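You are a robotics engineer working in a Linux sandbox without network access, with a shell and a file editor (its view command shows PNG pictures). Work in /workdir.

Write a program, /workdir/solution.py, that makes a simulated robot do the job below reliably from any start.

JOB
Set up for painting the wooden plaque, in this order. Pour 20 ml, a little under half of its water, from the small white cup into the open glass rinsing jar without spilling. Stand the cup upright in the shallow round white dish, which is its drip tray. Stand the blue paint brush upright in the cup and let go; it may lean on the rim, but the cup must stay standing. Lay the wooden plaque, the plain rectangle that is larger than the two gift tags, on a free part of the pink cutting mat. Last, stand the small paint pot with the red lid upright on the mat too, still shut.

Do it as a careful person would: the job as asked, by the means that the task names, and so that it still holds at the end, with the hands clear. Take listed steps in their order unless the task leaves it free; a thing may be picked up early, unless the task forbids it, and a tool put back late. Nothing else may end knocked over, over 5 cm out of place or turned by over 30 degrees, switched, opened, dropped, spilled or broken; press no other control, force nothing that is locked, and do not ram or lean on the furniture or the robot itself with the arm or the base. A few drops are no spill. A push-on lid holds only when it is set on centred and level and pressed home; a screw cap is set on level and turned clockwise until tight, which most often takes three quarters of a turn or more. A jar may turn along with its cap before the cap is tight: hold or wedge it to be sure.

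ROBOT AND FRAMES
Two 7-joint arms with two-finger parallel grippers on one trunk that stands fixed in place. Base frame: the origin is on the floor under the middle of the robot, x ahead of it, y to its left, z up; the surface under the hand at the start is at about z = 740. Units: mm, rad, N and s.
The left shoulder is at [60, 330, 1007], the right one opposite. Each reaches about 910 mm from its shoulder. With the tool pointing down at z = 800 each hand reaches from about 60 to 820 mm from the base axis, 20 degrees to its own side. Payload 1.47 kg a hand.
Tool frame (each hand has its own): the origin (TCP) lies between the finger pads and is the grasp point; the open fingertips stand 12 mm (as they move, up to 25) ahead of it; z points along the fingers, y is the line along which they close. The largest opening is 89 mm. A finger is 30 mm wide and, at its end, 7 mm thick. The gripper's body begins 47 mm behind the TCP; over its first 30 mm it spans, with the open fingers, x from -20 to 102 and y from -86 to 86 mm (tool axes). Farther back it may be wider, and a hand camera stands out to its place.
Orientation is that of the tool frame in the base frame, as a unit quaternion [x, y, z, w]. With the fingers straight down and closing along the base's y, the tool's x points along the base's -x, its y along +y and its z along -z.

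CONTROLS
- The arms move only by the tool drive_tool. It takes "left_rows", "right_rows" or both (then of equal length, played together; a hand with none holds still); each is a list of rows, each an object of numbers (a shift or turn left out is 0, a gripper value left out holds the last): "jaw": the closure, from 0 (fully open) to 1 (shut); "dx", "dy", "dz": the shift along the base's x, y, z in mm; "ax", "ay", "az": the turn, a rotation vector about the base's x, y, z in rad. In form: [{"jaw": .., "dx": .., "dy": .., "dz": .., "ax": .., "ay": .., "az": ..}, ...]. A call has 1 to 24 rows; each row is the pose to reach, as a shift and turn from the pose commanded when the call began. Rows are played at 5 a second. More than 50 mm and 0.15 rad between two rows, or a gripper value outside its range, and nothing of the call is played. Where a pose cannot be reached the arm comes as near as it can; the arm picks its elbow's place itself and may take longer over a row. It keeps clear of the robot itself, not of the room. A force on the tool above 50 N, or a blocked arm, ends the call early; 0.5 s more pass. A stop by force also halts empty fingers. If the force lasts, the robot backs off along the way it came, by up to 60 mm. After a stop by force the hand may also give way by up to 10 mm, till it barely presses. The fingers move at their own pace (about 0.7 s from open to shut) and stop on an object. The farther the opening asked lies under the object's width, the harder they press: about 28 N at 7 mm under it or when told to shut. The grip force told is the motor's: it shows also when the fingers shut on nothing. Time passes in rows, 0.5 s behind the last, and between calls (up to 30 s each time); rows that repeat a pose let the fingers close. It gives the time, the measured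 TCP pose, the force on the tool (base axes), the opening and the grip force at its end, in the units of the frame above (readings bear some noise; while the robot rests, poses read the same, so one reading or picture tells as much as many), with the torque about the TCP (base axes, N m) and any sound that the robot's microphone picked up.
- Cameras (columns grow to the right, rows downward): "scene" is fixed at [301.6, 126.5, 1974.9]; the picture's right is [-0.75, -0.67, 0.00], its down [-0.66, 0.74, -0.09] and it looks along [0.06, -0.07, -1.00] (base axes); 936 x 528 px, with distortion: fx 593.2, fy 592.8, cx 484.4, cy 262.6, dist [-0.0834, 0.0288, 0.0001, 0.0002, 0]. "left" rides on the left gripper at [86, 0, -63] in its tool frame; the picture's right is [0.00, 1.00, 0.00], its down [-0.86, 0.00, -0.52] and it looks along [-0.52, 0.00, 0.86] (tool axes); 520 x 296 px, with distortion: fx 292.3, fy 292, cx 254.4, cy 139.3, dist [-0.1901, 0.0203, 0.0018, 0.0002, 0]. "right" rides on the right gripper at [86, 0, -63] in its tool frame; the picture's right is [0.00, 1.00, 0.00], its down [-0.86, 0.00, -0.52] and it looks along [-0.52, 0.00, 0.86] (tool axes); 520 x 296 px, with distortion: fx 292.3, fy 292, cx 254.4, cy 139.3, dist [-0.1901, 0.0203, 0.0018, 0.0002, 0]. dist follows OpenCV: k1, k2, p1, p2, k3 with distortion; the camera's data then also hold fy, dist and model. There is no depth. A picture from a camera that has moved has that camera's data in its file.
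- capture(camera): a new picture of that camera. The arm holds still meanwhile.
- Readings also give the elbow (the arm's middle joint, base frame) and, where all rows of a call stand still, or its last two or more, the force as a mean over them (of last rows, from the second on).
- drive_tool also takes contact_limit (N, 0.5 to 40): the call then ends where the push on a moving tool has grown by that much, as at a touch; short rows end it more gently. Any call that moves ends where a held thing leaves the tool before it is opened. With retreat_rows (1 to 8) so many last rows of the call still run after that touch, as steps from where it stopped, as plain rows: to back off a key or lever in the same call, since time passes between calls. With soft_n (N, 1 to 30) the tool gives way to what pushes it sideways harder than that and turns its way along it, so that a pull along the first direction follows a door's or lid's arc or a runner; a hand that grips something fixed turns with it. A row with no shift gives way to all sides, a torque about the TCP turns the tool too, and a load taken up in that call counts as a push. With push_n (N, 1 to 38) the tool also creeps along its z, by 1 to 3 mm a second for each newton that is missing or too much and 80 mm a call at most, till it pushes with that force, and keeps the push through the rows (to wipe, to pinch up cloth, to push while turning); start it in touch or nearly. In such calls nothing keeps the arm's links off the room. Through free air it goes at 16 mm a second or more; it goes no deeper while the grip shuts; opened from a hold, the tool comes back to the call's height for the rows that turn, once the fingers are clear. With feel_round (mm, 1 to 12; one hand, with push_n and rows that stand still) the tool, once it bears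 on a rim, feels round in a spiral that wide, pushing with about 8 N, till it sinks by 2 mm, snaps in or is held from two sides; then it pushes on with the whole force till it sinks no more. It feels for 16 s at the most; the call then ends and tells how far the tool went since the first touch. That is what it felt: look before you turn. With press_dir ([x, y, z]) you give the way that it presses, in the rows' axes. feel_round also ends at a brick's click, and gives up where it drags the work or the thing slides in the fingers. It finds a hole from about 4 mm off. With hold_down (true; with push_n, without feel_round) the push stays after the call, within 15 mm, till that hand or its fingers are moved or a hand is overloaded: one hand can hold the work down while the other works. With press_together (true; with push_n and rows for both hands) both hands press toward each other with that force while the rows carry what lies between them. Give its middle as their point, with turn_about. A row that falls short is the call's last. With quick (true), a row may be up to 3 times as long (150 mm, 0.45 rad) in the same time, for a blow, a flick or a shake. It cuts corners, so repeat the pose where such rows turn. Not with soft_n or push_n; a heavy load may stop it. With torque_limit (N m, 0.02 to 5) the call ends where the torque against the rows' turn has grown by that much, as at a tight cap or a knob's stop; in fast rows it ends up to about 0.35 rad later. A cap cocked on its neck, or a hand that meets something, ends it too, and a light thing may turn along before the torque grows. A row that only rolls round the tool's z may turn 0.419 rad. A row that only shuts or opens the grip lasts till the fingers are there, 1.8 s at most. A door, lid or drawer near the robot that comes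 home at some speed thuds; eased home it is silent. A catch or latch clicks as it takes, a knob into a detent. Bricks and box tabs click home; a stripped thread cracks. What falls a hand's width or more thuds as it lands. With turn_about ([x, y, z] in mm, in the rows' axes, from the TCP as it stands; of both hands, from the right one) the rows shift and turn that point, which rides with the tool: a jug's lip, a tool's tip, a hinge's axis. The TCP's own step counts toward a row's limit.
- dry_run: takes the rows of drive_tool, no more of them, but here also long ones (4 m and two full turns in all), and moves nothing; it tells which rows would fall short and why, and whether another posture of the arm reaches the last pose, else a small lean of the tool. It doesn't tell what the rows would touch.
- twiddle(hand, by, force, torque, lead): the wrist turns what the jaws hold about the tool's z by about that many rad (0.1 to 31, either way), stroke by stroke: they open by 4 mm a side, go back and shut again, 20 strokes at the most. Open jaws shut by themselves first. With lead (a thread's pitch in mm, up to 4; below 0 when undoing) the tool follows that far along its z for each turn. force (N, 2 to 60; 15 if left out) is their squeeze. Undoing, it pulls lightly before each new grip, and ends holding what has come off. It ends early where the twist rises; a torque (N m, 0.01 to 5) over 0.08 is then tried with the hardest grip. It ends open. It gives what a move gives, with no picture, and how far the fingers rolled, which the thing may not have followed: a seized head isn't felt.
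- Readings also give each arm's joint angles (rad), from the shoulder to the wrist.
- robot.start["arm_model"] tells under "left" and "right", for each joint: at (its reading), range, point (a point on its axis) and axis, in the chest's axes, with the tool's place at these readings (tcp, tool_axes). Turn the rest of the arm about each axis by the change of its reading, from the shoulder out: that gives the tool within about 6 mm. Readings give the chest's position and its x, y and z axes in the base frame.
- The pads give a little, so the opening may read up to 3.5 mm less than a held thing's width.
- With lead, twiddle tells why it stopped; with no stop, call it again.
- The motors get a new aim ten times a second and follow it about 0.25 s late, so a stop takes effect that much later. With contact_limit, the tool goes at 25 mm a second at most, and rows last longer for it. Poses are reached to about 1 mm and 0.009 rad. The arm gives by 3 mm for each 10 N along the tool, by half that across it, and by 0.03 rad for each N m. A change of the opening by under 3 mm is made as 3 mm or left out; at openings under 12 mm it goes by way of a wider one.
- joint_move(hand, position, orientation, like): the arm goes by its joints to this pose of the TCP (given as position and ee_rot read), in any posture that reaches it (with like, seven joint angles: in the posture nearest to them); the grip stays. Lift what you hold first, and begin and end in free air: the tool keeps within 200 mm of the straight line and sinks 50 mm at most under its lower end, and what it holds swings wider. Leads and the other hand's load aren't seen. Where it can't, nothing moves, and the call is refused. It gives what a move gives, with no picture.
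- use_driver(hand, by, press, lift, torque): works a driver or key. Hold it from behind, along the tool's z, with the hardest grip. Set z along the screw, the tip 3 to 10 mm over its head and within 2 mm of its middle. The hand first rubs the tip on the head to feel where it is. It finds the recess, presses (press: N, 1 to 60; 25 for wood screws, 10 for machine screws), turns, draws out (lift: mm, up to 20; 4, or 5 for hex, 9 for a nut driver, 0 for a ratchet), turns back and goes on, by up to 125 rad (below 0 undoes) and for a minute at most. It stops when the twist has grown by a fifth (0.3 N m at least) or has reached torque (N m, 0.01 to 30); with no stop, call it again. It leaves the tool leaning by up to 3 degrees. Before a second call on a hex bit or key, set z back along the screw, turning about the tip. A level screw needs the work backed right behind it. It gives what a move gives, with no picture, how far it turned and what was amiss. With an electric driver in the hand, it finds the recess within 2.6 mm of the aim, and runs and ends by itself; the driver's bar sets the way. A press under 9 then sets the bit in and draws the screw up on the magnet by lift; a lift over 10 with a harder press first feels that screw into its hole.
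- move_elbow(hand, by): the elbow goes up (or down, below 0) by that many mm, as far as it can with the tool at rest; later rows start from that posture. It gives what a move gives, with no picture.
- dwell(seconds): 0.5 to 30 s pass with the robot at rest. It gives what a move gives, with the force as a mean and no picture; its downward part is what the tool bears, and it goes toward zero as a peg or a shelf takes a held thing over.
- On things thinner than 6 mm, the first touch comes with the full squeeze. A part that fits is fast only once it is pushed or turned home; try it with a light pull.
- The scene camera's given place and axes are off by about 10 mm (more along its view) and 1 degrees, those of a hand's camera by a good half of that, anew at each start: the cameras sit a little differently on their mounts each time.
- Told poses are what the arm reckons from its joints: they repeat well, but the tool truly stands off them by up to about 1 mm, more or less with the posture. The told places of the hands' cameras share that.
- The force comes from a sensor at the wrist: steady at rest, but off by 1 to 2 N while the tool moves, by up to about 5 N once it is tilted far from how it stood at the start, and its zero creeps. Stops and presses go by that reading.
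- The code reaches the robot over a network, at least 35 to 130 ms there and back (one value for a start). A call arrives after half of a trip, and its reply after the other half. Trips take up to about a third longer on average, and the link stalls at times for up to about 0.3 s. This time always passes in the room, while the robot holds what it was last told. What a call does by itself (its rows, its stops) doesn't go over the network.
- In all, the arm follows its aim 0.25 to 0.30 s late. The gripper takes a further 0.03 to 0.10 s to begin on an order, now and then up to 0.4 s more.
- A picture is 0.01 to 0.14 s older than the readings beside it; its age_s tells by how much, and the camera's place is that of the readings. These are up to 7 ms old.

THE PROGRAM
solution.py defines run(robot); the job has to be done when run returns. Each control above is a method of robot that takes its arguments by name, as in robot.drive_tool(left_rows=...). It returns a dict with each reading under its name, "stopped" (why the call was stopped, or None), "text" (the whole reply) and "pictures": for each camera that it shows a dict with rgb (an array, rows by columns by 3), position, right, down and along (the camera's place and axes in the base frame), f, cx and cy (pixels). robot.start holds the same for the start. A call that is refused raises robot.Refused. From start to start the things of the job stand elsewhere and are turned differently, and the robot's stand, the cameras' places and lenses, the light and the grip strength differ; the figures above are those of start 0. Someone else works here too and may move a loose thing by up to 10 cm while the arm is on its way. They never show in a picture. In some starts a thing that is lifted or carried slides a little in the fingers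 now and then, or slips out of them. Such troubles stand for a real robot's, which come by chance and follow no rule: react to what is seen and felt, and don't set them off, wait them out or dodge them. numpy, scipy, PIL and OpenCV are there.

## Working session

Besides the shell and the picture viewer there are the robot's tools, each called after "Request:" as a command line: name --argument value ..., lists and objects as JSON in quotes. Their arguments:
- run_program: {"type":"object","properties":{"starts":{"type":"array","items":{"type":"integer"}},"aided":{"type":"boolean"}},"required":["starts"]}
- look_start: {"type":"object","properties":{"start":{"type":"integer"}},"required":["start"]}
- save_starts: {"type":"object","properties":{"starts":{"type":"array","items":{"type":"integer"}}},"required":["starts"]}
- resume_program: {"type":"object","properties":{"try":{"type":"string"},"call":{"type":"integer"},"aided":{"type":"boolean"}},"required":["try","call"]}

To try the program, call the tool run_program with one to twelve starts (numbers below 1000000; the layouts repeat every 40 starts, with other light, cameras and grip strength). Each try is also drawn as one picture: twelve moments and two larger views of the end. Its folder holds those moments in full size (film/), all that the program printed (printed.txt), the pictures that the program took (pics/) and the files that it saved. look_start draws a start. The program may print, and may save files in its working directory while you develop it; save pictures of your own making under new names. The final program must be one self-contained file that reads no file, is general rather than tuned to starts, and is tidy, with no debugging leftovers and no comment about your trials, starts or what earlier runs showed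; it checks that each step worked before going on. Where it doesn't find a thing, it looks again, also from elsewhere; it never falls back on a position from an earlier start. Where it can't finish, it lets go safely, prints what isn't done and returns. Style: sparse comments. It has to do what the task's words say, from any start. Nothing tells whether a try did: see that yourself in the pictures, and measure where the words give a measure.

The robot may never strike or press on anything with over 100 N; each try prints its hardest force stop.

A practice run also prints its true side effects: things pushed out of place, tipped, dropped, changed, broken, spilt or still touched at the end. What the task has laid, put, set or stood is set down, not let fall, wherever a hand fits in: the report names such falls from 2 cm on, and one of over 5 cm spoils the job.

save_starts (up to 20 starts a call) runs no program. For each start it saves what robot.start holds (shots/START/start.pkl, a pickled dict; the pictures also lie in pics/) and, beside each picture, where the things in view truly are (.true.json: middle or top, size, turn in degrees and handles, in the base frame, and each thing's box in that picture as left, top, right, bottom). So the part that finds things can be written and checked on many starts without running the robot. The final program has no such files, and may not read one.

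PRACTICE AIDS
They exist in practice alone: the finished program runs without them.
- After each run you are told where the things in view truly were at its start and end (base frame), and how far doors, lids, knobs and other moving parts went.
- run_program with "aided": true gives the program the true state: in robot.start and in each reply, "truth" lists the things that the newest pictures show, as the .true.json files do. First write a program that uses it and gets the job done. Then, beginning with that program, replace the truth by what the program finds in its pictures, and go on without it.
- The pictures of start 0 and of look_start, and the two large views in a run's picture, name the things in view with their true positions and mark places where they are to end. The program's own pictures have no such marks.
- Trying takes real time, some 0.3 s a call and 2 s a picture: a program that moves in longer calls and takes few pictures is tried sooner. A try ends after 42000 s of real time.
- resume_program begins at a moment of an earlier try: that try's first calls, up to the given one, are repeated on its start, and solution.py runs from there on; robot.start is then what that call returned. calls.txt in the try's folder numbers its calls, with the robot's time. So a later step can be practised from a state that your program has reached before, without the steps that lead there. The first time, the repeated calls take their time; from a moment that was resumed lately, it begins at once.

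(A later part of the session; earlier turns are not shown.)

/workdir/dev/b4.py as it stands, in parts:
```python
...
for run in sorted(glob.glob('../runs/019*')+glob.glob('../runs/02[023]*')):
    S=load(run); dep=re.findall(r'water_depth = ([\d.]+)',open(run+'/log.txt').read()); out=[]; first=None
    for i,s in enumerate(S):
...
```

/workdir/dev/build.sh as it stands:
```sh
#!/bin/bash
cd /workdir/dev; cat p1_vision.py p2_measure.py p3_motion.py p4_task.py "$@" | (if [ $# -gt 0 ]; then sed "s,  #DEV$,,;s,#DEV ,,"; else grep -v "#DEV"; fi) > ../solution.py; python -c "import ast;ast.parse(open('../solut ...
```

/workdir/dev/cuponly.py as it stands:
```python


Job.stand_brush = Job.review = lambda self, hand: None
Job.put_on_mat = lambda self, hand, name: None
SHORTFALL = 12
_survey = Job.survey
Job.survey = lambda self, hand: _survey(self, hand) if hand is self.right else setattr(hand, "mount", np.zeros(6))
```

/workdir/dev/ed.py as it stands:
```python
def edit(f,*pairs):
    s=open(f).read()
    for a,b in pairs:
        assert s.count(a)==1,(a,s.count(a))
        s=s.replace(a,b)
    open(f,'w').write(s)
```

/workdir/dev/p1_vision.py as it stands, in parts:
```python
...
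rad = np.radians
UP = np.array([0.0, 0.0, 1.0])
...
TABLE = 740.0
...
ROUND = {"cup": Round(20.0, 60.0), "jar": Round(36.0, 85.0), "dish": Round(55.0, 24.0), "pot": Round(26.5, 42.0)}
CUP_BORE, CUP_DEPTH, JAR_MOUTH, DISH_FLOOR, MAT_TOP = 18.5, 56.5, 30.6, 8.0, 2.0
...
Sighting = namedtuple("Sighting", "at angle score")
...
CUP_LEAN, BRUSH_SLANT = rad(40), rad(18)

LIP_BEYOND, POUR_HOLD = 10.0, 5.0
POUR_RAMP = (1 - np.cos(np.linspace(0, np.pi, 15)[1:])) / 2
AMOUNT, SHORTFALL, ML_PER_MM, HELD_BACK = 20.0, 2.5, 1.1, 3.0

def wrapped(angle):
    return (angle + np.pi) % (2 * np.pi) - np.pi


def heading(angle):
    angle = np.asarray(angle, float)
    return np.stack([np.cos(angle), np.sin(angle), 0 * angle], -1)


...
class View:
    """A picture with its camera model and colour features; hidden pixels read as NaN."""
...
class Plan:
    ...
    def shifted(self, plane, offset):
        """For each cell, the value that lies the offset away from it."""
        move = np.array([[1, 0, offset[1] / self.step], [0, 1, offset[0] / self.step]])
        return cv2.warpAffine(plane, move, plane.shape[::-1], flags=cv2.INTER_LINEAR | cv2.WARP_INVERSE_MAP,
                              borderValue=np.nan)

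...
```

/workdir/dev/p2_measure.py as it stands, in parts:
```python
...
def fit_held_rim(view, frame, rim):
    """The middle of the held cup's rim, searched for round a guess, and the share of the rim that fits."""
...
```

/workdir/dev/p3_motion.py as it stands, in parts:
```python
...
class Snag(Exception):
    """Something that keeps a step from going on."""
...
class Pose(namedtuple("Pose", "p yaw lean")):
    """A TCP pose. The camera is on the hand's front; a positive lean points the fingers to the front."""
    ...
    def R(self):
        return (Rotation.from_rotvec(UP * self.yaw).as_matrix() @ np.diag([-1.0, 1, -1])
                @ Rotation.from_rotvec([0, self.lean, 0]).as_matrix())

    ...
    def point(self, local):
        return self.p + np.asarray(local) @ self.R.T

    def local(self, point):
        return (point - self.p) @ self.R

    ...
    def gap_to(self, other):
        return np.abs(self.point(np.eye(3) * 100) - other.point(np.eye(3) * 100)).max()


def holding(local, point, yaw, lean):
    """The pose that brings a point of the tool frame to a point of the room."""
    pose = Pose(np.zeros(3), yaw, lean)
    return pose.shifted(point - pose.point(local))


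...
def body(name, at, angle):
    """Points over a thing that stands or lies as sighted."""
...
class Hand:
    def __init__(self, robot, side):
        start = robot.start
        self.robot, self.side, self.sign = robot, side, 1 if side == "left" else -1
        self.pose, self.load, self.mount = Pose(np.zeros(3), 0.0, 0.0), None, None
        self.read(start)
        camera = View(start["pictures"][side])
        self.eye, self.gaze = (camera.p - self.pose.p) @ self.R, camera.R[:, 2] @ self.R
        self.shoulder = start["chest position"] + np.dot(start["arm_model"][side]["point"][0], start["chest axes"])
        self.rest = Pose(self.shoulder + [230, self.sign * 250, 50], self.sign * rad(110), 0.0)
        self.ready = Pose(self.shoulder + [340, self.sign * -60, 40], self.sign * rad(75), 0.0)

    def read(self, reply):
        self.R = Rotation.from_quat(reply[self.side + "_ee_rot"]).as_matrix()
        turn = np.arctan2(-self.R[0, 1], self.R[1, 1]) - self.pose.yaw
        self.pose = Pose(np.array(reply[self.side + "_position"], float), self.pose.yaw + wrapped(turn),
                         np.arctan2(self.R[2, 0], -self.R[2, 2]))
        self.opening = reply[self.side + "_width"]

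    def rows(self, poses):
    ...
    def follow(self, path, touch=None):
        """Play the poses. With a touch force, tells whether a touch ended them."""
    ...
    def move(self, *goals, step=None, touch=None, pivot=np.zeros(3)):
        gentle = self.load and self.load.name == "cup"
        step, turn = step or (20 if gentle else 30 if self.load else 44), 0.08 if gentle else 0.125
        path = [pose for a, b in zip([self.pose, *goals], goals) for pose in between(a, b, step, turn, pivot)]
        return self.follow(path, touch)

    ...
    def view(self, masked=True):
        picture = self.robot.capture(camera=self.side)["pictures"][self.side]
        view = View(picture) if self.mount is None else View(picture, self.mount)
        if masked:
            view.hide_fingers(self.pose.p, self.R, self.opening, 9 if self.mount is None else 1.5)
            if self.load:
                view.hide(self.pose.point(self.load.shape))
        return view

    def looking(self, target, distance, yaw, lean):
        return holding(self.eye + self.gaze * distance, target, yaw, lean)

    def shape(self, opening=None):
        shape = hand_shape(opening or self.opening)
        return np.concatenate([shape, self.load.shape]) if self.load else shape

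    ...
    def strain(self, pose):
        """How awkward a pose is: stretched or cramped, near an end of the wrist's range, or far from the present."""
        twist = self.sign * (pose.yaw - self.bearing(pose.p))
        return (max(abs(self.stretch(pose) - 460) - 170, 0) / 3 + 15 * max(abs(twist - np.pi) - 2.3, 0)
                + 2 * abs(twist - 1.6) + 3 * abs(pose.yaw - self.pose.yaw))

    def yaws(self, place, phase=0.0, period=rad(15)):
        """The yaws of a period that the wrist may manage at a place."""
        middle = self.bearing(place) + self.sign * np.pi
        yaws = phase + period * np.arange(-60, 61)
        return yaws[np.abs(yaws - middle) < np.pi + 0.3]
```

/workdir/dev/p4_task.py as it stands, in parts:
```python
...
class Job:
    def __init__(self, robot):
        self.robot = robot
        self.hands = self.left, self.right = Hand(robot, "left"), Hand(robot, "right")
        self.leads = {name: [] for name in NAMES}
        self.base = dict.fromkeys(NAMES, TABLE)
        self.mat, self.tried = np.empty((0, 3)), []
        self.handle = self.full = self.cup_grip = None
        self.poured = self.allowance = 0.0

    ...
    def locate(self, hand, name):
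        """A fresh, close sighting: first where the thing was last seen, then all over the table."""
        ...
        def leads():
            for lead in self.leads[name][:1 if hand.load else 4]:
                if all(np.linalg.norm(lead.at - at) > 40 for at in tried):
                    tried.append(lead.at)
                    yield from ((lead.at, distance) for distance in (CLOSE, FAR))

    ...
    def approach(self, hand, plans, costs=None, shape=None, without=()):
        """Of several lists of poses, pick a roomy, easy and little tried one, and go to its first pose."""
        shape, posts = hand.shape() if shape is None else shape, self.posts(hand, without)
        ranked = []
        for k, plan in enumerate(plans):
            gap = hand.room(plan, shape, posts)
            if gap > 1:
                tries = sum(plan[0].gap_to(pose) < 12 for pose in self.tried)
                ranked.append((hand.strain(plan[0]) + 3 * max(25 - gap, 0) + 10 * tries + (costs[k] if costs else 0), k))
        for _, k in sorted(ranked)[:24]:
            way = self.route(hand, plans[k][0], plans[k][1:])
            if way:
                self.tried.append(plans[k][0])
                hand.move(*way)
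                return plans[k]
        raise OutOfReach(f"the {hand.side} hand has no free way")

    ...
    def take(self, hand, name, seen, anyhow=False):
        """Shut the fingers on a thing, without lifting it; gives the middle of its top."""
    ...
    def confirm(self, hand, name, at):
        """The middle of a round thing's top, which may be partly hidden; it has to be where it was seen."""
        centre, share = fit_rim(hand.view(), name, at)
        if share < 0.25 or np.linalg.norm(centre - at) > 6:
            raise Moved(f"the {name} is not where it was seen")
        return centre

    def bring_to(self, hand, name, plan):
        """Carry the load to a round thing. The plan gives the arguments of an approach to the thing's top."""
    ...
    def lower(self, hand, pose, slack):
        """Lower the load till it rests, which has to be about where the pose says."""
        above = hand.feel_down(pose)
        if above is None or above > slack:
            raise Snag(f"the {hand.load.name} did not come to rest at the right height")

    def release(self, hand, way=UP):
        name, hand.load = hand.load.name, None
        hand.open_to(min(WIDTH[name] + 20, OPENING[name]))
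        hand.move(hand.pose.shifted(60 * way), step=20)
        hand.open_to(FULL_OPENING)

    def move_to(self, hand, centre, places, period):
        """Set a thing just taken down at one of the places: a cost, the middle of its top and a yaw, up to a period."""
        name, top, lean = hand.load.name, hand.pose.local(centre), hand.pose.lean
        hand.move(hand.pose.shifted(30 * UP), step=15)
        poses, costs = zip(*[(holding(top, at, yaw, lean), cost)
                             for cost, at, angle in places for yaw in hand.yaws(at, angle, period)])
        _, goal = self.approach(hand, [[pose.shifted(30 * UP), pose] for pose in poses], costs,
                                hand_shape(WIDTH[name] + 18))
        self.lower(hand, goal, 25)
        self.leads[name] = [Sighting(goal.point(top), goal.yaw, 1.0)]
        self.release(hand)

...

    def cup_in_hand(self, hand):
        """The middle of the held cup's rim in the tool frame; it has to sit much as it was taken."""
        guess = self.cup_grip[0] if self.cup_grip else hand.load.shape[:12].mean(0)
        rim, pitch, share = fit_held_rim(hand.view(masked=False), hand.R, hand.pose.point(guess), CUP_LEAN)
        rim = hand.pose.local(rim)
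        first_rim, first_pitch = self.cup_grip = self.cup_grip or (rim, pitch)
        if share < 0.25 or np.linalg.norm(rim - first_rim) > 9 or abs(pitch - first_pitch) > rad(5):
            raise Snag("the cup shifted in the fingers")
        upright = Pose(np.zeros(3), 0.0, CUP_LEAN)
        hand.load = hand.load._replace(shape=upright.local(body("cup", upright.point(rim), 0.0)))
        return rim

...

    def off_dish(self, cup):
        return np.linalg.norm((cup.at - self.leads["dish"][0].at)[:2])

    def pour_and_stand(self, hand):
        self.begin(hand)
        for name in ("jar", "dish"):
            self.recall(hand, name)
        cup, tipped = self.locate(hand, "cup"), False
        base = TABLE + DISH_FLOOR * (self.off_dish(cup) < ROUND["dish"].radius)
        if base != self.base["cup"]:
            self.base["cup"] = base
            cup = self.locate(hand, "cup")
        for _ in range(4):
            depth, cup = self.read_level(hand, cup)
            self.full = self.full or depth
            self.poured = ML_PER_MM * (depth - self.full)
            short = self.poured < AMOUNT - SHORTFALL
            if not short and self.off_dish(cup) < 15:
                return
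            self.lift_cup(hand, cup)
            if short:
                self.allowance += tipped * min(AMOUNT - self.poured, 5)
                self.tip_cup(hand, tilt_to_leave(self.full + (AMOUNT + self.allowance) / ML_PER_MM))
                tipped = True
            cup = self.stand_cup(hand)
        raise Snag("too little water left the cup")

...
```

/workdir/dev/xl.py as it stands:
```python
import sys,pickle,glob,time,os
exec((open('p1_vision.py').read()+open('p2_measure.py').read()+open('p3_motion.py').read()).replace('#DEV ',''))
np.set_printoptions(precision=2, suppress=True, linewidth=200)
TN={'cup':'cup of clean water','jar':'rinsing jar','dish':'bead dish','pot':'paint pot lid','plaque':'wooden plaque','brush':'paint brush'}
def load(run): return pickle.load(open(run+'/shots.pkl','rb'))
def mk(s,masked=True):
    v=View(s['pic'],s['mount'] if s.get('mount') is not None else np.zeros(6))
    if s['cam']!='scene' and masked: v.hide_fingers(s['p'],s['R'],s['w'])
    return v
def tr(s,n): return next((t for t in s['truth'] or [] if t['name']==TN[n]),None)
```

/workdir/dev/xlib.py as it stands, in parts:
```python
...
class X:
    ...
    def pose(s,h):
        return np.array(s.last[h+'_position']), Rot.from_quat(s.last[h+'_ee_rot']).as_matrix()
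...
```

```bash
cd /workdir/dev; python - <<'E'
from ed import edit
s=open('p4_task.py').read()
i,j=s.index("    def cup_in_hand"),s.index("    def off_dish")
new='''    def cup_in_hand(self, hand, most):
        """The middle of the held cup's rim in the tool frame, and the lean of the hand at which it is upright.
        The cup may have swivelled about the fingertips, by so much at the most."""
        frame = Pose(np.zeros(3), 0.0, CUP_LEAN).R.T
        guess = hand.load.shape[:12].mean(0)
        rim, share = fit_held_rim(hand.view(masked=False), hand.R @ frame, hand.pose.point(guess))
        rim = hand.pose.local(rim)
        if self.first_rim is None:
            self.first_rim = rim
        back, _, up = (rim - self.first_rim) @ frame
        if share < 0.25 or abs(back / CUP_LEVER) > most or abs(up) > 14:
            raise Snag("the cup shifted in the fingers")
        upright = Pose(np.zeros(3), 0.0, CUP_LEAN - back / CUP_LEVER)
        hand.load = hand.load._replace(shape=upright.local(body("cup", upright.point(rim), 0.0)))
        return rim, upright.lean

    def lift_cup(self, hand, seen):
        self.take(hand, "cup", seen)
        self.first_rim = None
        self.cup_in_hand(hand, POUR_SWIVEL)
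        hand.move(hand.pose.shifted(30 * UP), step=10)

    def tip_cup(self, hand, tilt):
        """Tilt the cup about its lip over the jar, and right it again."""
        def lip_over(jar, yaw, angle, beyond=LIP_BEYOND):
            lip = rim + ROUND["cup"].radius * np.array([np.cos(upright), 0, np.sin(upright)])
            above = ROUND["cup"].height * np.cos(angle) + 6
            return holding(lip, jar - beyond * heading(yaw) + above * UP, yaw, upright - angle)

        def plan(jar):
            return [[lip_over(jar, yaw, 0.0, -40).shifted(10 * UP), lip_over(jar, yaw, 0.0), lip_over(jar, yaw, tilt)]
                    for yaw in hand.yaws(jar)], None, None, ["jar"]

        rim, upright = self.cup_in_hand(hand, POUR_SWIVEL)
        jar, yaw = self.bring_to(hand, "jar", plan)
        rim, upright = self.cup_in_hand(hand, POUR_SWIVEL)
        try:
            hand.move(*[lip_over(jar, yaw, angle) for angle in np.arange(0, rad(31), rad(5))])
            self.confirm(hand, "jar", jar)
            rim, upright = self.cup_in_hand(hand, POUR_SWIVEL)
            pouring = [lip_over(jar, yaw, angle) for angle in np.linspace(rad(30), tilt, POUR_ROWS + 1)[1:]]
            hand.follow(pouring + pouring[-1:] * (24 - POUR_ROWS))
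        finally:
            angles = np.arange(upright - hand.pose.lean, 0, -rad(7))[1:]
            hand.follow([lip_over(jar, yaw, angle) for angle in (*angles, 0.0)])

    def stand_cup(self, hand):
        def standing(dish, yaw):
            return holding(rim, np.r_[dish[:2], TABLE + DISH_FLOOR + ROUND["cup"].height], yaw, upright)

        def plan(dish):
            poses = [standing(dish, yaw) for yaw in hand.yaws(dish)]
            return [[pose.shifted(50 * UP), pose] for pose in poses], None, hand.shape(60), ["dish"]

        rim, upright = self.cup_in_hand(hand, CARRY_SWIVEL)
        dish, yaw = self.bring_to(hand, "dish", plan)
        rim, upright = self.cup_in_hand(hand, CARRY_SWIVEL)
        self.lower(hand, standing(dish, yaw), 12)
        self.confirm(hand, "dish", dish)
        self.base["cup"], self.leads["cup"] = TABLE + DISH_FLOOR, [Sighting(standing(dish, yaw).point(rim), 0.0, 1.0)]
        self.release(hand)
        return self.locate(hand, "cup")

'''
open('p4_task.py','w').write(s[:i]+new+s[j:])
edit('p4_task.py',("self.full = self.cup_grip = None","self.full = self.first_rim = None"),("tries=5","tries=8"))
edit('p1_vision.py',("LIP_BEYOND, POUR_HOLD = 10.0, 5.0\nPOUR_RAMP = (1 - np.cos(np.linspace(0, np.pi, 15)[1:])) / 2",
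"CUP_LEVER, POUR_SWIVEL, CARRY_SWIVEL = 44.0, rad(3.5), rad(12)\nLIP_BEYOND, POUR_ROWS = 10.0, 8"))
edit('p3_motion.py',('''        picture = self.robot.capture(camera=self.side)["pictures"][self.side]
''','''        reply = self.robot.capture(camera=self.side)
        self.read(reply)
        picture = reply["pictures"][self.side]
'''))
E
cat > wake.py <<'E'


tilt_to_leave = lambda depth: rad(34)
SHORTFALL = 19
_stand = Job.stand_cup
def _stand_once(self, hand):
    global SHORTFALL
    SHORTFALL = 99
    return _stand(self, hand)
Job.stand_cup = _stand_once
E
./build.sh cuponly.py wake.py tail.py; grep -n "capture" ../runs/023_start0/calls.txt | head -2
```

```text
7:7 12.1 s capture
10:10 14.5 s capture
```

Request:
run_program --starts '[15,12,6,11]' --aided true

```text
start 15: the program ran to its end; ended at 16 s after 10 calls; force stops 0; side effects: none; picture: runs/024_start15/film.png
truly, at the start (base frame, mm): cup of clean water middle [198.0, -16.0, 770.0], turned 96.0 degrees; rinsing jar middle [226.0, -213.0, 782.0], turned -140.0 degrees; bead dish middle [386.0, -203.0, 752.0], turned 33.0 degrees; paint brush middle [267.0, 90.0, 745.0], turned -151.0 degrees; water cup top [198.0, -16.0, 744.0], turned 96.0 degrees; wooden plaque middle [386.0, 378.0, 743.0], turned -176.0 degrees; pink cutting mat top [650.0, 350.0, 742.0], turned -90.0 degrees; paint pot middle [410.0, 50.0, 760.0], turned -90.0 degrees; paint pot lid middle [410.0, 50.0, 776.0], turned -90.0 degrees; wooden gift tag middle [515.0, -150.0, 741.0], turned -96.0 degrees; paper folding stick middle [535.0, -25.0, 743.0], turned -4.0 degrees; wooden gift tag middle [510.0, -245.0, 741.0], turned -85.0 degrees; paper strip middle [550.0, 86.0, 740.0], its own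 corners [[452.0, 122.0, 740.0], [645.0, 40.0, 740.0], [649.0, 49.0, 740.0], [456.0, 131.0, 740.0]], 100% lying open; glue stick cap middle [655.0, -15.0, 816.0], turned -90.0 degrees
truly, at the end (base frame, mm): cup of clean water middle [198.0, -16.0, 770.0], turned 96.0 degrees; rinsing jar middle [226.0, -213.0, 782.0], turned -140.0 degrees; bead dish middle [386.0, -203.0, 752.0], turned 33.0 degrees; paint brush middle [267.0, 90.0, 745.0], turned -151.0 degrees; water cup top [198.0, -16.0, 744.0], turned 96.0 degrees; wooden plaque middle [386.0, 378.0, 743.0], turned -176.0 degrees; pink cutting mat top [650.0, 350.0, 742.0], turned -90.0 degrees; paint pot middle [410.0, 50.0, 760.0], turned -90.0 degrees
ile "solution.py", line 1369, in <lambda>
    Job.survey = lambda self, hand: _survey(self, hand) if hand is self.right else setattr(hand, "mount", np.zeros(6))
                                    ~~~~~~~^^^^^^^^^^^^
  File "solution.py", line 821, in survey
    views.append(hand.view())
                 ~~~~~~~~~^^
  File "solution.py", line 722, in view
    self.read(reply)
    ~~~~~~~~~^^^^^^^
  File "solution.py", line 639, in read
    self.R = Rotation.from_quat(reply[self.side + "_ee_rot"]).as_matrix()
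                                ~~~~~^^^^^^^^^^^^^^^^^^^^^^^
KeyError: 'right_ee_rot'

start 12: the program ran to its end; ended at 16 s after 10 calls; force stops 0; side effects: none; picture: runs/024_start12/film.png
truly, at the start (base frame, mm): cup of clean water middle [375.0, -156.0, 770.0], turned 35.0 degrees; rinsing jar middle [376.0, 101.0, 782.0], turned 26.0 degrees; bead dish middle [397.0, -401.0, 752.0], turned 89.0 degrees; paint brush middle [232.0, -41.0, 745.0], turned 83.0 degrees; water cup top [375.0, -156.0, 744.0], turned 35.0 degrees; wooden plaque middle [385.0, 380.0, 743.0], turned 100.0 degrees; pink cutting mat top [650.0, 300.0, 742.0], turned -90.0 degrees; paint pot middle [410.0, 0.0, 760.0], turned -90.0 degrees; paint pot lid middle [410.0, 0.0, 776.0], turned -90.0 degrees; paper strip middle [550.0, 36.0, 740.0], its own corners [[452.0, 72.0, 740.0], [645.0, -10.0, 740.0], [649.0, -1.0, 740.0], [456.0, 81.0, 740.0]], 100% lying open; wooden gift tag middle [515.0, -200.0, 741.0], turned -96.0 degrees
truly, at the end (base frame, mm): cup of clean water middle [375.0, -156.0, 770.0], turned 35.0 degrees; rinsing jar middle [376.0, 101.0, 782.0], turned 26.0 degrees; bead dish middle [397.0, -401.0, 752.0], turned 89.0 degrees; paint brush middle [232.0, -41.0, 745.0], turned 83.0 degrees; water cup top [375.0, -156.0, 744.0], turned 35.0 degrees; wooden plaque middle [385.0, 380.0, 743.0], turned 100.0 degrees; pink cutting mat top [650.0, 300.0, 742.0], turned -90.0 degrees; paint pot middle [410.0, 0.0, 760.0], turned -90.0 degrees; perforated card middle [545.0, 735.0, 742.0], its own corners [[467.0, 832.0, 740.0], [474.0, 632.0, 740.0], [624.0, 638.0, 740.0], [617.0, 837.0, 740.0]], 100% lying open
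ile "solution.py", line 1369, in <lambda>
    Job.survey = lambda self, hand: _survey(self, hand) if hand is self.right else setattr(hand, "mount", np.zeros(6))
                                    ~~~~~~~^^^^^^^^^^^^
  File "solution.py", line 821, in survey
    views.append(hand.view())
                 ~~~~~~~~~^^
  File "solution.py", line 722, in view
    self.read(reply)
    ~~~~~~~~~^^^^^^^
  File "solution.py", line 639, in read
    self.R = Rotation.from_quat(reply[self.side + "_ee_rot"]).as_matrix()
                                ~~~~~^^^^^^^^^^^^^^^^^^^^^^^
KeyError: 'right_ee_rot'

start 6: the program ran to its end; ended at 16 s after 10 calls; force stops 0; side effects: none; picture: runs/024_start6/film.png
truly, at the start (base frame, mm): cup of clean water middle [413.0, -244.0, 770.0], turned 113.0 degrees; rinsing jar middle [324.0, -130.0, 782.0], turned -173.0 degrees; bead dish middle [487.0, -486.0, 752.0], turned -117.0 degrees; paint brush middle [384.0, 29.0, 745.0], turned -103.0 degrees; water cup top [413.0, -244.0, 744.0], turned 113.0 degrees; wooden plaque middle [343.0, 251.0, 743.0], turned -168.0 degrees; pink cutting mat top [750.0, 200.0, 742.0], turned -90.0 degrees; paint pot middle [510.0, -100.0, 760.0], turned -90.0 degrees; paint pot lid middle [510.0, -100.0, 776.0], turned -90.0 degrees; wooden gift tag middle [615.0, -300.0, 741.0], turned -96.0 degrees; wooden gift tag middle [610.0, -395.0, 741.0], turned -85.0 degrees; paper folding stick middle [635.0, -175.0, 743.0], turned -4.0 degrees
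truly, at the end (base frame, mm): cup of clean water middle [413.0, -244.0, 770.0], turned 113.0 degrees; rinsing jar middle [324.0, -130.0, 782.0], turned -173.0 degrees; bead dish middle [487.0, -486.0, 752.0], turned -117.0 degrees; paint brush middle [384.0, 29.0, 745.0], turned -103.0 degrees; water cup top [413.0, -244.0, 744.0], turned 113.0 degrees; wooden plaque middle [343.0, 251.0, 743.0], turned -168.0 degrees; pink cutting mat top [750.0, 200.0, 742.0], turned -90.0 degrees; paint pot middle [510.0, -100.0, 760.0], turned -90.0 degrees
ile "solution.py", line 1369, in <lambda>
    Job.survey = lambda self, hand: _survey(self, hand) if hand is self.right else setattr(hand, "mount", np.zeros(6))
                                    ~~~~~~~^^^^^^^^^^^^
  File "solution.py", line 821, in survey
    views.append(hand.view())
                 ~~~~~~~~~^^
  File "solution.py", line 722, in view
    self.read(reply)
    ~~~~~~~~~^^^^^^^
  File "solution.py", line 639, in read
    self.R = Rotation.from_quat(reply[self.side + "_ee_rot"]).as_matrix()
                                ~~~~~^^^^^^^^^^^^^^^^^^^^^^^
KeyError: 'right_ee_rot'

start 11: the program ran to its end; ended at 16 s after 10 calls; force stops 0; side effects: none; picture: runs/024_start11/film.png
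truly, at the start (base frame, mm): cup of clean water middle [400.0, -467.0, 770.0], turned -60.0 degrees; rinsing jar middle [266.0, -261.0, 782.0], turned -155.0 degrees; bead dish middle [420.0, -250.0, 752.0], turned -90.0 degrees; paint brush middle [346.0, 58.0, 745.0], turned -23.0 degrees; water cup top [400.0, -467.0, 744.0], turned -60.0 degrees; wooden plaque middle [281.0, 290.0, 743.0], turned 2.0 degrees; pink cutting mat top [650.0, 250.0, 742.0], turned -90.0 degrees; paint pot middle [410.0, -50.0, 760.0], turned -90.0 degrees; paint pot lid middle [410.0, -50.0, 776.0], turned -90.0 degrees; paper strip middle [550.0, -14.0, 740.0], its own corners [[452.0, 22.0, 740.0], [645.0, -60.0, 740.0], [649.0, -51.0, 740.0], [456.0, 31.0, 740.0]], 100% lying open; wooden gift tag middle [515.0, -250.0, 741.0], turned -96.0 degrees; wooden gift tag middle [510.0, -345.0, 741.0], turned -85.0 degrees; paper folding stick middle [535.0, -125.0, 743.0], turned -4.0 degrees; glue stick cap middle [655.0, -115.0, 816.0], turned -90.0 degrees; glue stick middle [655.0, -115.0, 778.0], turned -90.0 degrees
truly, at the end (base frame, mm): cup of clean water middle [400.0, -467.0, 770.0], turned -60.0 degrees; rinsing jar middle [266.0, -261.0, 782.0], turned -155.0 degrees; bead dish middle [420.0, -250.0, 752.0], turned -90.0 degrees; paint brush middle [346.0, 58.0, 745.0], turned -23.0 degrees; water cup top [400.0, -467.0, 744.0], turned -60.0 degrees; wooden plaque middle [281.0, 290.0, 743.0], turned 2.0 degrees; pink cutting mat top [650.0, 250.0, 742.0], turned -90.0 degrees; paint pot middle [410.0, -50.0, 760.0], turned -90.0 degrees; perforated card middle [545.0, 685.0, 742.0], its own corners [[467.0, 782.0, 740.0], [474.0, 582.0, 740.0], [624.0, 588.0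, 740.0], [617.0, 787.0, 740.0]], 100% lying open; wooden gift tag middle [510.0, -345.0, 741.0], turned -85.0 degrees
ile "solution.py", line 1369, in <lambda>
    Job.survey = lambda self, hand: _survey(self, hand) if hand is self.right else setattr(hand, "mount", np.zeros(6))
                                    ~~~~~~~^^^^^^^^^^^^
  File "solution.py", line 821, in survey
    views.append(hand.view())
                 ~~~~~~~~~^^
  File "solution.py", line 722, in view
    self.read(reply)
    ~~~~~~~~~^^^^^^^
  File "solution.py", line 639, in read
    self.R = Rotation.from_quat(reply[self.side + "_ee_rot"]).as_matrix()
                                ~~~~~^^^^^^^^^^^^^^^^^^^^^^^
KeyError: 'right_ee_rot'
```

```bash
cd /workdir/dev; cat > b5.py <<'E'
exec(open('xl.py').read())
C=Pose(np.zeros(3),0.0,CUP_LEAN).R.T
for run in ['../runs/020_start12','../runs/022_start19','../runs/020_start9','../runs/023_start1','../runs/019_start8']:
    S=load(run); out=[]; first=None; eyes=[]
    for i,s in enumerate(S):
        t=tr(s,'cup')
        if not t or s['cam']!='right': continue
        if not 37<s['w']<41: first=None; continue
        if not (s['tag'].startswith('cup_in_hand') or t['tilt']>15): continue
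        R=s['R']; v=mk(s,False)
        if first is None: eye=(v.p-s['p'])@R; Rc=R.T@v.R
        R=v.R@Rc.T; p=v.p-R@eye; eyes.append(p-s['p'])
        rim,sh=fit_held_rim(v,R@C,p+R@[17.5,0,-14.5]); q=(rim-p)@R@C
        if first is None: first=q; out.append('|'); continue
        d=q-first; out.append(f"{'*' if t['tilt']>15 else ''}{d[0]:.2f},{d[2]:.1f}")
    print(run[-11:].strip('/'),*out,'pose gap',np.abs(eyes).max().round(2))
print(s['pic'].keys(), s['pic']['position'], s['pic']['right'])
E
python b5.py
```

```text
020_start12 | 0.01,-0.0 0.41,-0.2 *0.41,-0.2 0.39,-0.3 0.22,-0.1 | 0.00,-0.0 0.10,-0.1 *0.13,-0.1 0.08,-0.1 -0.06,0.1 pose gap 0.66
022_start19 | -0.02,0.1 -0.04,0.1 *1.31,0.2 1.44,-0.2 1.36,-0.1 pose gap 0.86
020_start9 | -0.00,-0.1 0.06,-0.0 *0.10,-0.1 0.01,-0.1 -0.03,-0.0 pose gap 0.8
023_start1 | 0.02,-0.0 0.74,-0.1 *0.59,0.1 0.72,-0.1 0.68,-0.1 pose gap 0.47
019_start8 | 0.23,-17.2 | 0.01,0.1 0.04,-0.1 *-0.36,0.3 0.07,-0.1 0.02,-0.1 pose gap 0.47
dict_keys(['position', 'right', 'down', 'along', 'f', 'cx', 'cy', 'fy', 'dist', 'model', 'age_s', 'rgb']) [ 569.1  364.6 1010. ] [-0.97  0.26 -0.  ]
```

```bash
cd /workdir/dev; python - <<'E'
from ed import edit
edit('p3_motion.py',('''        reply = self.robot.capture(camera=self.side)
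        self.read(reply)
        picture = reply["pictures"][self.side]
        view = View(picture) if self.mount is None else View(picture, self.mount)
''','''        picture = self.robot.capture(camera=self.side)["pictures"][self.side]
        view = View(picture) if self.mount is None else View(picture, self.mount)
        eye, axes = view.told
        self.place(eye - axes @ self.axes.T @ self.eye, axes @ self.axes.T)
'''),
('''        self.eye, self.gaze = (camera.p - self.pose.p) @ self.R, camera.R[:, 2] @ self.R
''','''        self.eye, self.axes = (camera.p - self.pose.p) @ self.R, self.R.T @ camera.R
'''),
("self.eye + self.gaze * distance","self.eye + self.axes[:, 2] * distance"),
('''    def read(self, reply):
        self.R = Rotation.from_quat(reply[self.side + "_ee_rot"]).as_matrix()
        turn = np.arctan2(-self.R[0, 1], self.R[1, 1]) - self.pose.yaw
        self.pose = Pose(np.array(reply[self.side + "_position"], float), self.pose.yaw + wrapped(turn),
                         np.arctan2(self.R[2, 0], -self.R[2, 2]))
        self.opening = reply[self.side + "_width"]
''','''    def place(self, p, R):
        turn = wrapped(np.arctan2(-R[0, 1], R[1, 1]) - self.pose.yaw)
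        self.pose, self.R = Pose(np.array(p, float), self.pose.yaw + turn, np.arctan2(R[2, 0], -R[2, 2])), R

    def read(self, reply):
        self.place(reply[self.side + "_position"], Rotation.from_quat(reply[self.side + "_ee_rot"]).as_matrix())
        self.opening = reply[self.side + "_width"]
'''))
edit('p4_task.py',('''        The cup may have swivelled about the fingertips, by so much at the most."""
        frame = Pose(np.zeros(3), 0.0, CUP_LEAN).R.T
        guess = hand.load.shape[:12].mean(0)
        rim, share = fit_held_rim(hand.view(masked=False), hand.R @ frame, hand.pose.point(guess))
''','''        As it slides the cup may swivel about the fingertips, by so much at the most."""
        view, frame = hand.view(masked=False), Pose(np.zeros(3), 0.0, CUP_LEAN).R.T
        rim, share = fit_held_rim(view, hand.R @ frame, hand.pose.point(hand.load.shape[:12].mean(0)))
'''),
("CUP_LEAN - back / CUP_LEVER)","CUP_LEAN - min(back, abs(up)) / CUP_LEVER)"))
E
grep -n "hand.view(" p4_task.py | cut -c1-140; cat > b6.py <<'E'
exec(open('xl.py').read())
s=load('../runs/022_start19')[20]; R=mk(s).told[1]; print(np.abs(R.T@R-np.eye(3)).max())
E
python b6.py; ./build.sh cuponly.py wake.py tail.py
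```

```text
64:                    views.append(hand.view())
85:        return hand.view()
200:            fresh = self.note(hand.view(), [name]).get(name)
236:        centre, share = fit_rim(hand.view(), name, at)
312:        view, frame = hand.view(masked=False), Pose(np.zeros(3), 0.0, CUP_LEAN).R.T
402:        ends, score = brush_marks(hand.view(masked=False), hand.pose.point(pinch), hand.R @ axis,
0.0001578700000000044
```

Request:
run_program --starts '[15,12,6]' --aided true

```text
start 15: the program ran to its end; ended at 97 s after 80 calls; force stops 0; side effects: none; picture: runs/025_start15/film.png
truly, at the start (base frame, mm): cup of clean water middle [198.0, -16.0, 770.0], turned 96.0 degrees; rinsing jar middle [226.0, -213.0, 782.0], turned -140.0 degrees; bead dish middle [386.0, -203.0, 752.0], turned 33.0 degrees; paint brush middle [267.0, 90.0, 745.0], turned -151.0 degrees; water cup top [198.0, -16.0, 744.0], turned 96.0 degrees; wooden plaque middle [386.0, 378.0, 743.0], turned -176.0 degrees; pink cutting mat top [650.0, 350.0, 742.0], turned -90.0 degrees; paint pot middle [410.0, 50.0, 760.0], turned -90.0 degrees; paint pot lid middle [410.0, 50.0, 776.0], turned -90.0 degrees; wooden gift tag middle [515.0, -150.0, 741.0], turned -96.0 degrees; paper folding stick middle [535.0, -25.0, 743.0], turned -4.0 degrees; wooden gift tag middle [510.0, -245.0, 741.0], turned -85.0 degrees; paper strip middle [550.0, 86.0, 740.0], its own corners [[452.0, 122.0, 740.0], [645.0, 40.0, 740.0], [649.0, 49.0, 740.0], [456.0, 131.0, 740.0]], 100% lying open; glue stick cap middle [655.0, -15.0, 816.0], turned -90.0 degrees
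truly, at the end (base frame, mm): cup of clean water middle [386.0, -204.0, 778.0], turned 93.0 degrees; rinsing jar middle [226.0, -213.0, 782.0], turned -140.0 degrees; bead dish middle [386.0, -203.0, 752.0], turned 33.0 degrees; paint brush middle [267.0, 90.0, 745.0], turned -151.0 degrees; water cup top [386.0, -204.0, 752.0], turned 93.0 degrees; wooden plaque middle [386.0, 378.0, 743.0], turned -176.0 degrees; pink cutting mat top [650.0, 350.0, 742.0], turned -90.0 degrees; paint pot middle [410.0, 50.0, 760.0], turned -90.0 degrees
Done; about 0.2 ml poured.

start 12: the program ran to its end; ended at 107 s after 85 calls; force stops 0; side effects: none; picture: runs/025_start12/film.png
truly, at the start (base frame, mm): cup of clean water middle [375.0, -156.0, 770.0], turned 35.0 degrees; rinsing jar middle [376.0, 101.0, 782.0], turned 26.0 degrees; bead dish middle [397.0, -401.0, 752.0], turned 89.0 degrees; paint brush middle [232.0, -41.0, 745.0], turned 83.0 degrees; water cup top [375.0, -156.0, 744.0], turned 35.0 degrees; wooden plaque middle [385.0, 380.0, 743.0], turned 100.0 degrees; pink cutting mat top [650.0, 300.0, 742.0], turned -90.0 degrees; paint pot middle [410.0, 0.0, 760.0], turned -90.0 degrees; paint pot lid middle [410.0, 0.0, 776.0], turned -90.0 degrees; paper strip middle [550.0, 36.0, 740.0], its own corners [[452.0, 72.0, 740.0], [645.0, -10.0, 740.0], [649.0, -1.0, 740.0], [456.0, 81.0, 740.0]], 100% lying open; wooden gift tag middle [515.0, -200.0, 741.0], turned -96.0 degrees
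truly, at the end (base frame, mm): cup of clean water middle [398.0, -401.0, 778.0], turned 30.0 degrees; rinsing jar middle [376.0, 101.0, 782.0], turned 26.0 degrees; bead dish middle [397.0, -401.0, 752.0], turned 89.0 degrees; paint brush middle [232.0, -41.0, 745.0], turned 83.0 degrees; water cup top [398.0, -401.0, 752.0], turned 30.0 degrees; wooden plaque middle [385.0, 380.0, 743.0], turned 100.0 degrees; pink cutting mat top [650.0, 300.0, 742.0], turned -90.0 degrees; paint pot middle [410.0, 0.0, 760.0], turned -90.0 degrees; perforated card middle [545.0, 735.0, 742.0], its own corners [[467.0, 832.0, 740.0], [474.0, 632.0, 740.0], [624.0, 638.0, 740.0], [617.0, 837.0, 740.0]], 100% lying open
Done; about 0.3 ml poured.

start 6: the program ran to its end; ended at 108 s after 82 calls; force stops 0; side effects: none; picture: runs/025_start6/film.png
truly, at the start (base frame, mm): cup of clean water middle [413.0, -244.0, 770.0], turned 113.0 degrees; rinsing jar middle [324.0, -130.0, 782.0], turned -173.0 degrees; bead dish middle [487.0, -486.0, 752.0], turned -117.0 degrees; paint brush middle [384.0, 29.0, 745.0], turned -103.0 degrees; water cup top [413.0, -244.0, 744.0], turned 113.0 degrees; wooden plaque middle [343.0, 251.0, 743.0], turned -168.0 degrees; pink cutting mat top [750.0, 200.0, 742.0], turned -90.0 degrees; paint pot middle [510.0, -100.0, 760.0], turned -90.0 degrees; paint pot lid middle [510.0, -100.0, 776.0], turned -90.0 degrees; wooden gift tag middle [615.0, -300.0, 741.0], turned -96.0 degrees; wooden gift tag middle [610.0, -395.0, 741.0], turned -85.0 degrees; paper folding stick middle [635.0, -175.0, 743.0], turned -4.0 degrees
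truly, at the end (base frame, mm): cup of clean water middle [486.0, -487.0, 778.0], turned 112.0 degrees; rinsing jar middle [324.0, -130.0, 782.0], turned -173.0 degrees; bead dish middle [487.0, -486.0, 752.0], turned -117.0 degrees; paint brush middle [384.0, 29.0, 745.0], turned -103.0 degrees; water cup top [486.0, -487.0, 752.0], turned 112.0 degrees; wooden plaque middle [343.0, 251.0, 743.0], turned -168.0 degrees; pink cutting mat top [750.0, 200.0, 742.0], turned -90.0 degrees; paint pot middle [510.0, -100.0, 760.0], turned -90.0 degrees
Done; about 0.1 ml poured.
```

```bash
cd /workdir/runs; for d in 025*; do echo $d $(grep -o "water_depth = [0-9.]*\|cup_in_hand.*" $d/log.txt | sed 's/water_depth = //; s/cup_in_hand([^)]*) = //'); grep "drive R 24\|drive R 1[0-9]" $d/log.txt | grep -o "^ *[0-9.]* \|[0-9]*s$" | tr '\n' ' '; echo; done
```

```text
025_start12 15.96 15.83 [[ 16.7 -0.2 -13.5] 0.70] [[ 16.7 -0.4 -13.5] 0.70] [[ 16.6 -0.3 -13.6] 0.70] [[ 16.6 -0.3 -13.5] 0.70] [[ 16.6 -0.2 -13.6] 0.70] [[ 16.5 -0.3 -13.6] 0.70] 16.22 16.06
  17.4    20.7    24.9    44.4    67.6  15s   71.5  24s   77.2  45s   85.0  9s 
025_start15 16.08 15.95 [[ 17.6 0.4 -13.5] 0.70] [[ 17.6 0.2 -13.5] 0.70] [[ 17.7 0.3 -13.5] 0.70] [[ 17.6 0.2 -13.5] 0.70] [[ 17.6 0.3 -13.5] 0.70] [[ 17.6 0.3 -13.5] 0.70] 16.33 16.16
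  17.2    20.3    24.4    42.9    62.3  5s   66.1  18s   71.7  30s   76.5  5s 
025_start6 16.49 16.31 [[ 17.6 0.8 -13.4] 0.70] [[ 17.7 0.6 -13.5] 0.70] [[ 17.6 0.8 -13.4] 0.70] [[ 17.6 0.7 -13.4] 0.70] [[ 17.6 0.6 -13.4] 0.70] [[ 17.6 0.9 -13.3] 0.70] 16.41 16.48
  19.7    23.0    27.4    72.9  31s   78.7  29s   86.2  35s 
```

```bash
cd /workdir/dev; python - <<'E'
from ed import edit
edit('p1_vision.py',("AMOUNT, SHORTFALL, ML_PER_MM, HELD_BACK = 20.0, 2.5, 1.1, 3.0","AMOUNT, SHORTFALL, TOP_UP, ML_PER_MM, HELD_BACK = 20.0, 2.2, 1.3, 1.1, 2.6"))
edit('p4_task.py',("self.allowance += tipped * min(AMOUNT - self.poured, 5)","self.allowance += TOP_UP * tipped"),
('''        hand.move(hand.pose.shifted(30 * UP), step=15)
        poses, costs''','''        hand.move(hand.pose.shifted(42 * UP), step=15)
        poses, costs'''),
("[[pose.shifted(30 * UP), pose] for pose in poses], costs,","[[pose.shifted(42 * UP), pose] for pose in poses], costs,"),
("self.lower(hand, goal, 25)","self.lower(hand, goal, 30)"),
('''                tries = sum(plan[0].gap_to(pose) < 12 for pose in self.tried)
                ranked.append((hand.strain(plan[0]) + 3 * max(25 - gap, 0) + 10 * tries + (costs[k] if costs else 0), k))
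''','''                cost = (costs[k] if costs else 0) + 10 * sum(plan[0].gap_to(pose) < 12 for pose in self.tried)
                ranked.append((cost + hand.strain(plan[0]) + 3 * max(25 - gap, 0), k))
'''))
E
./build.sh tail.py; awk 'length>120{print FILENAME": "FNR": "length}' p1_vision.py p2_measure.py p3_motion.py p4_task.py
```

```text
(no output)
```

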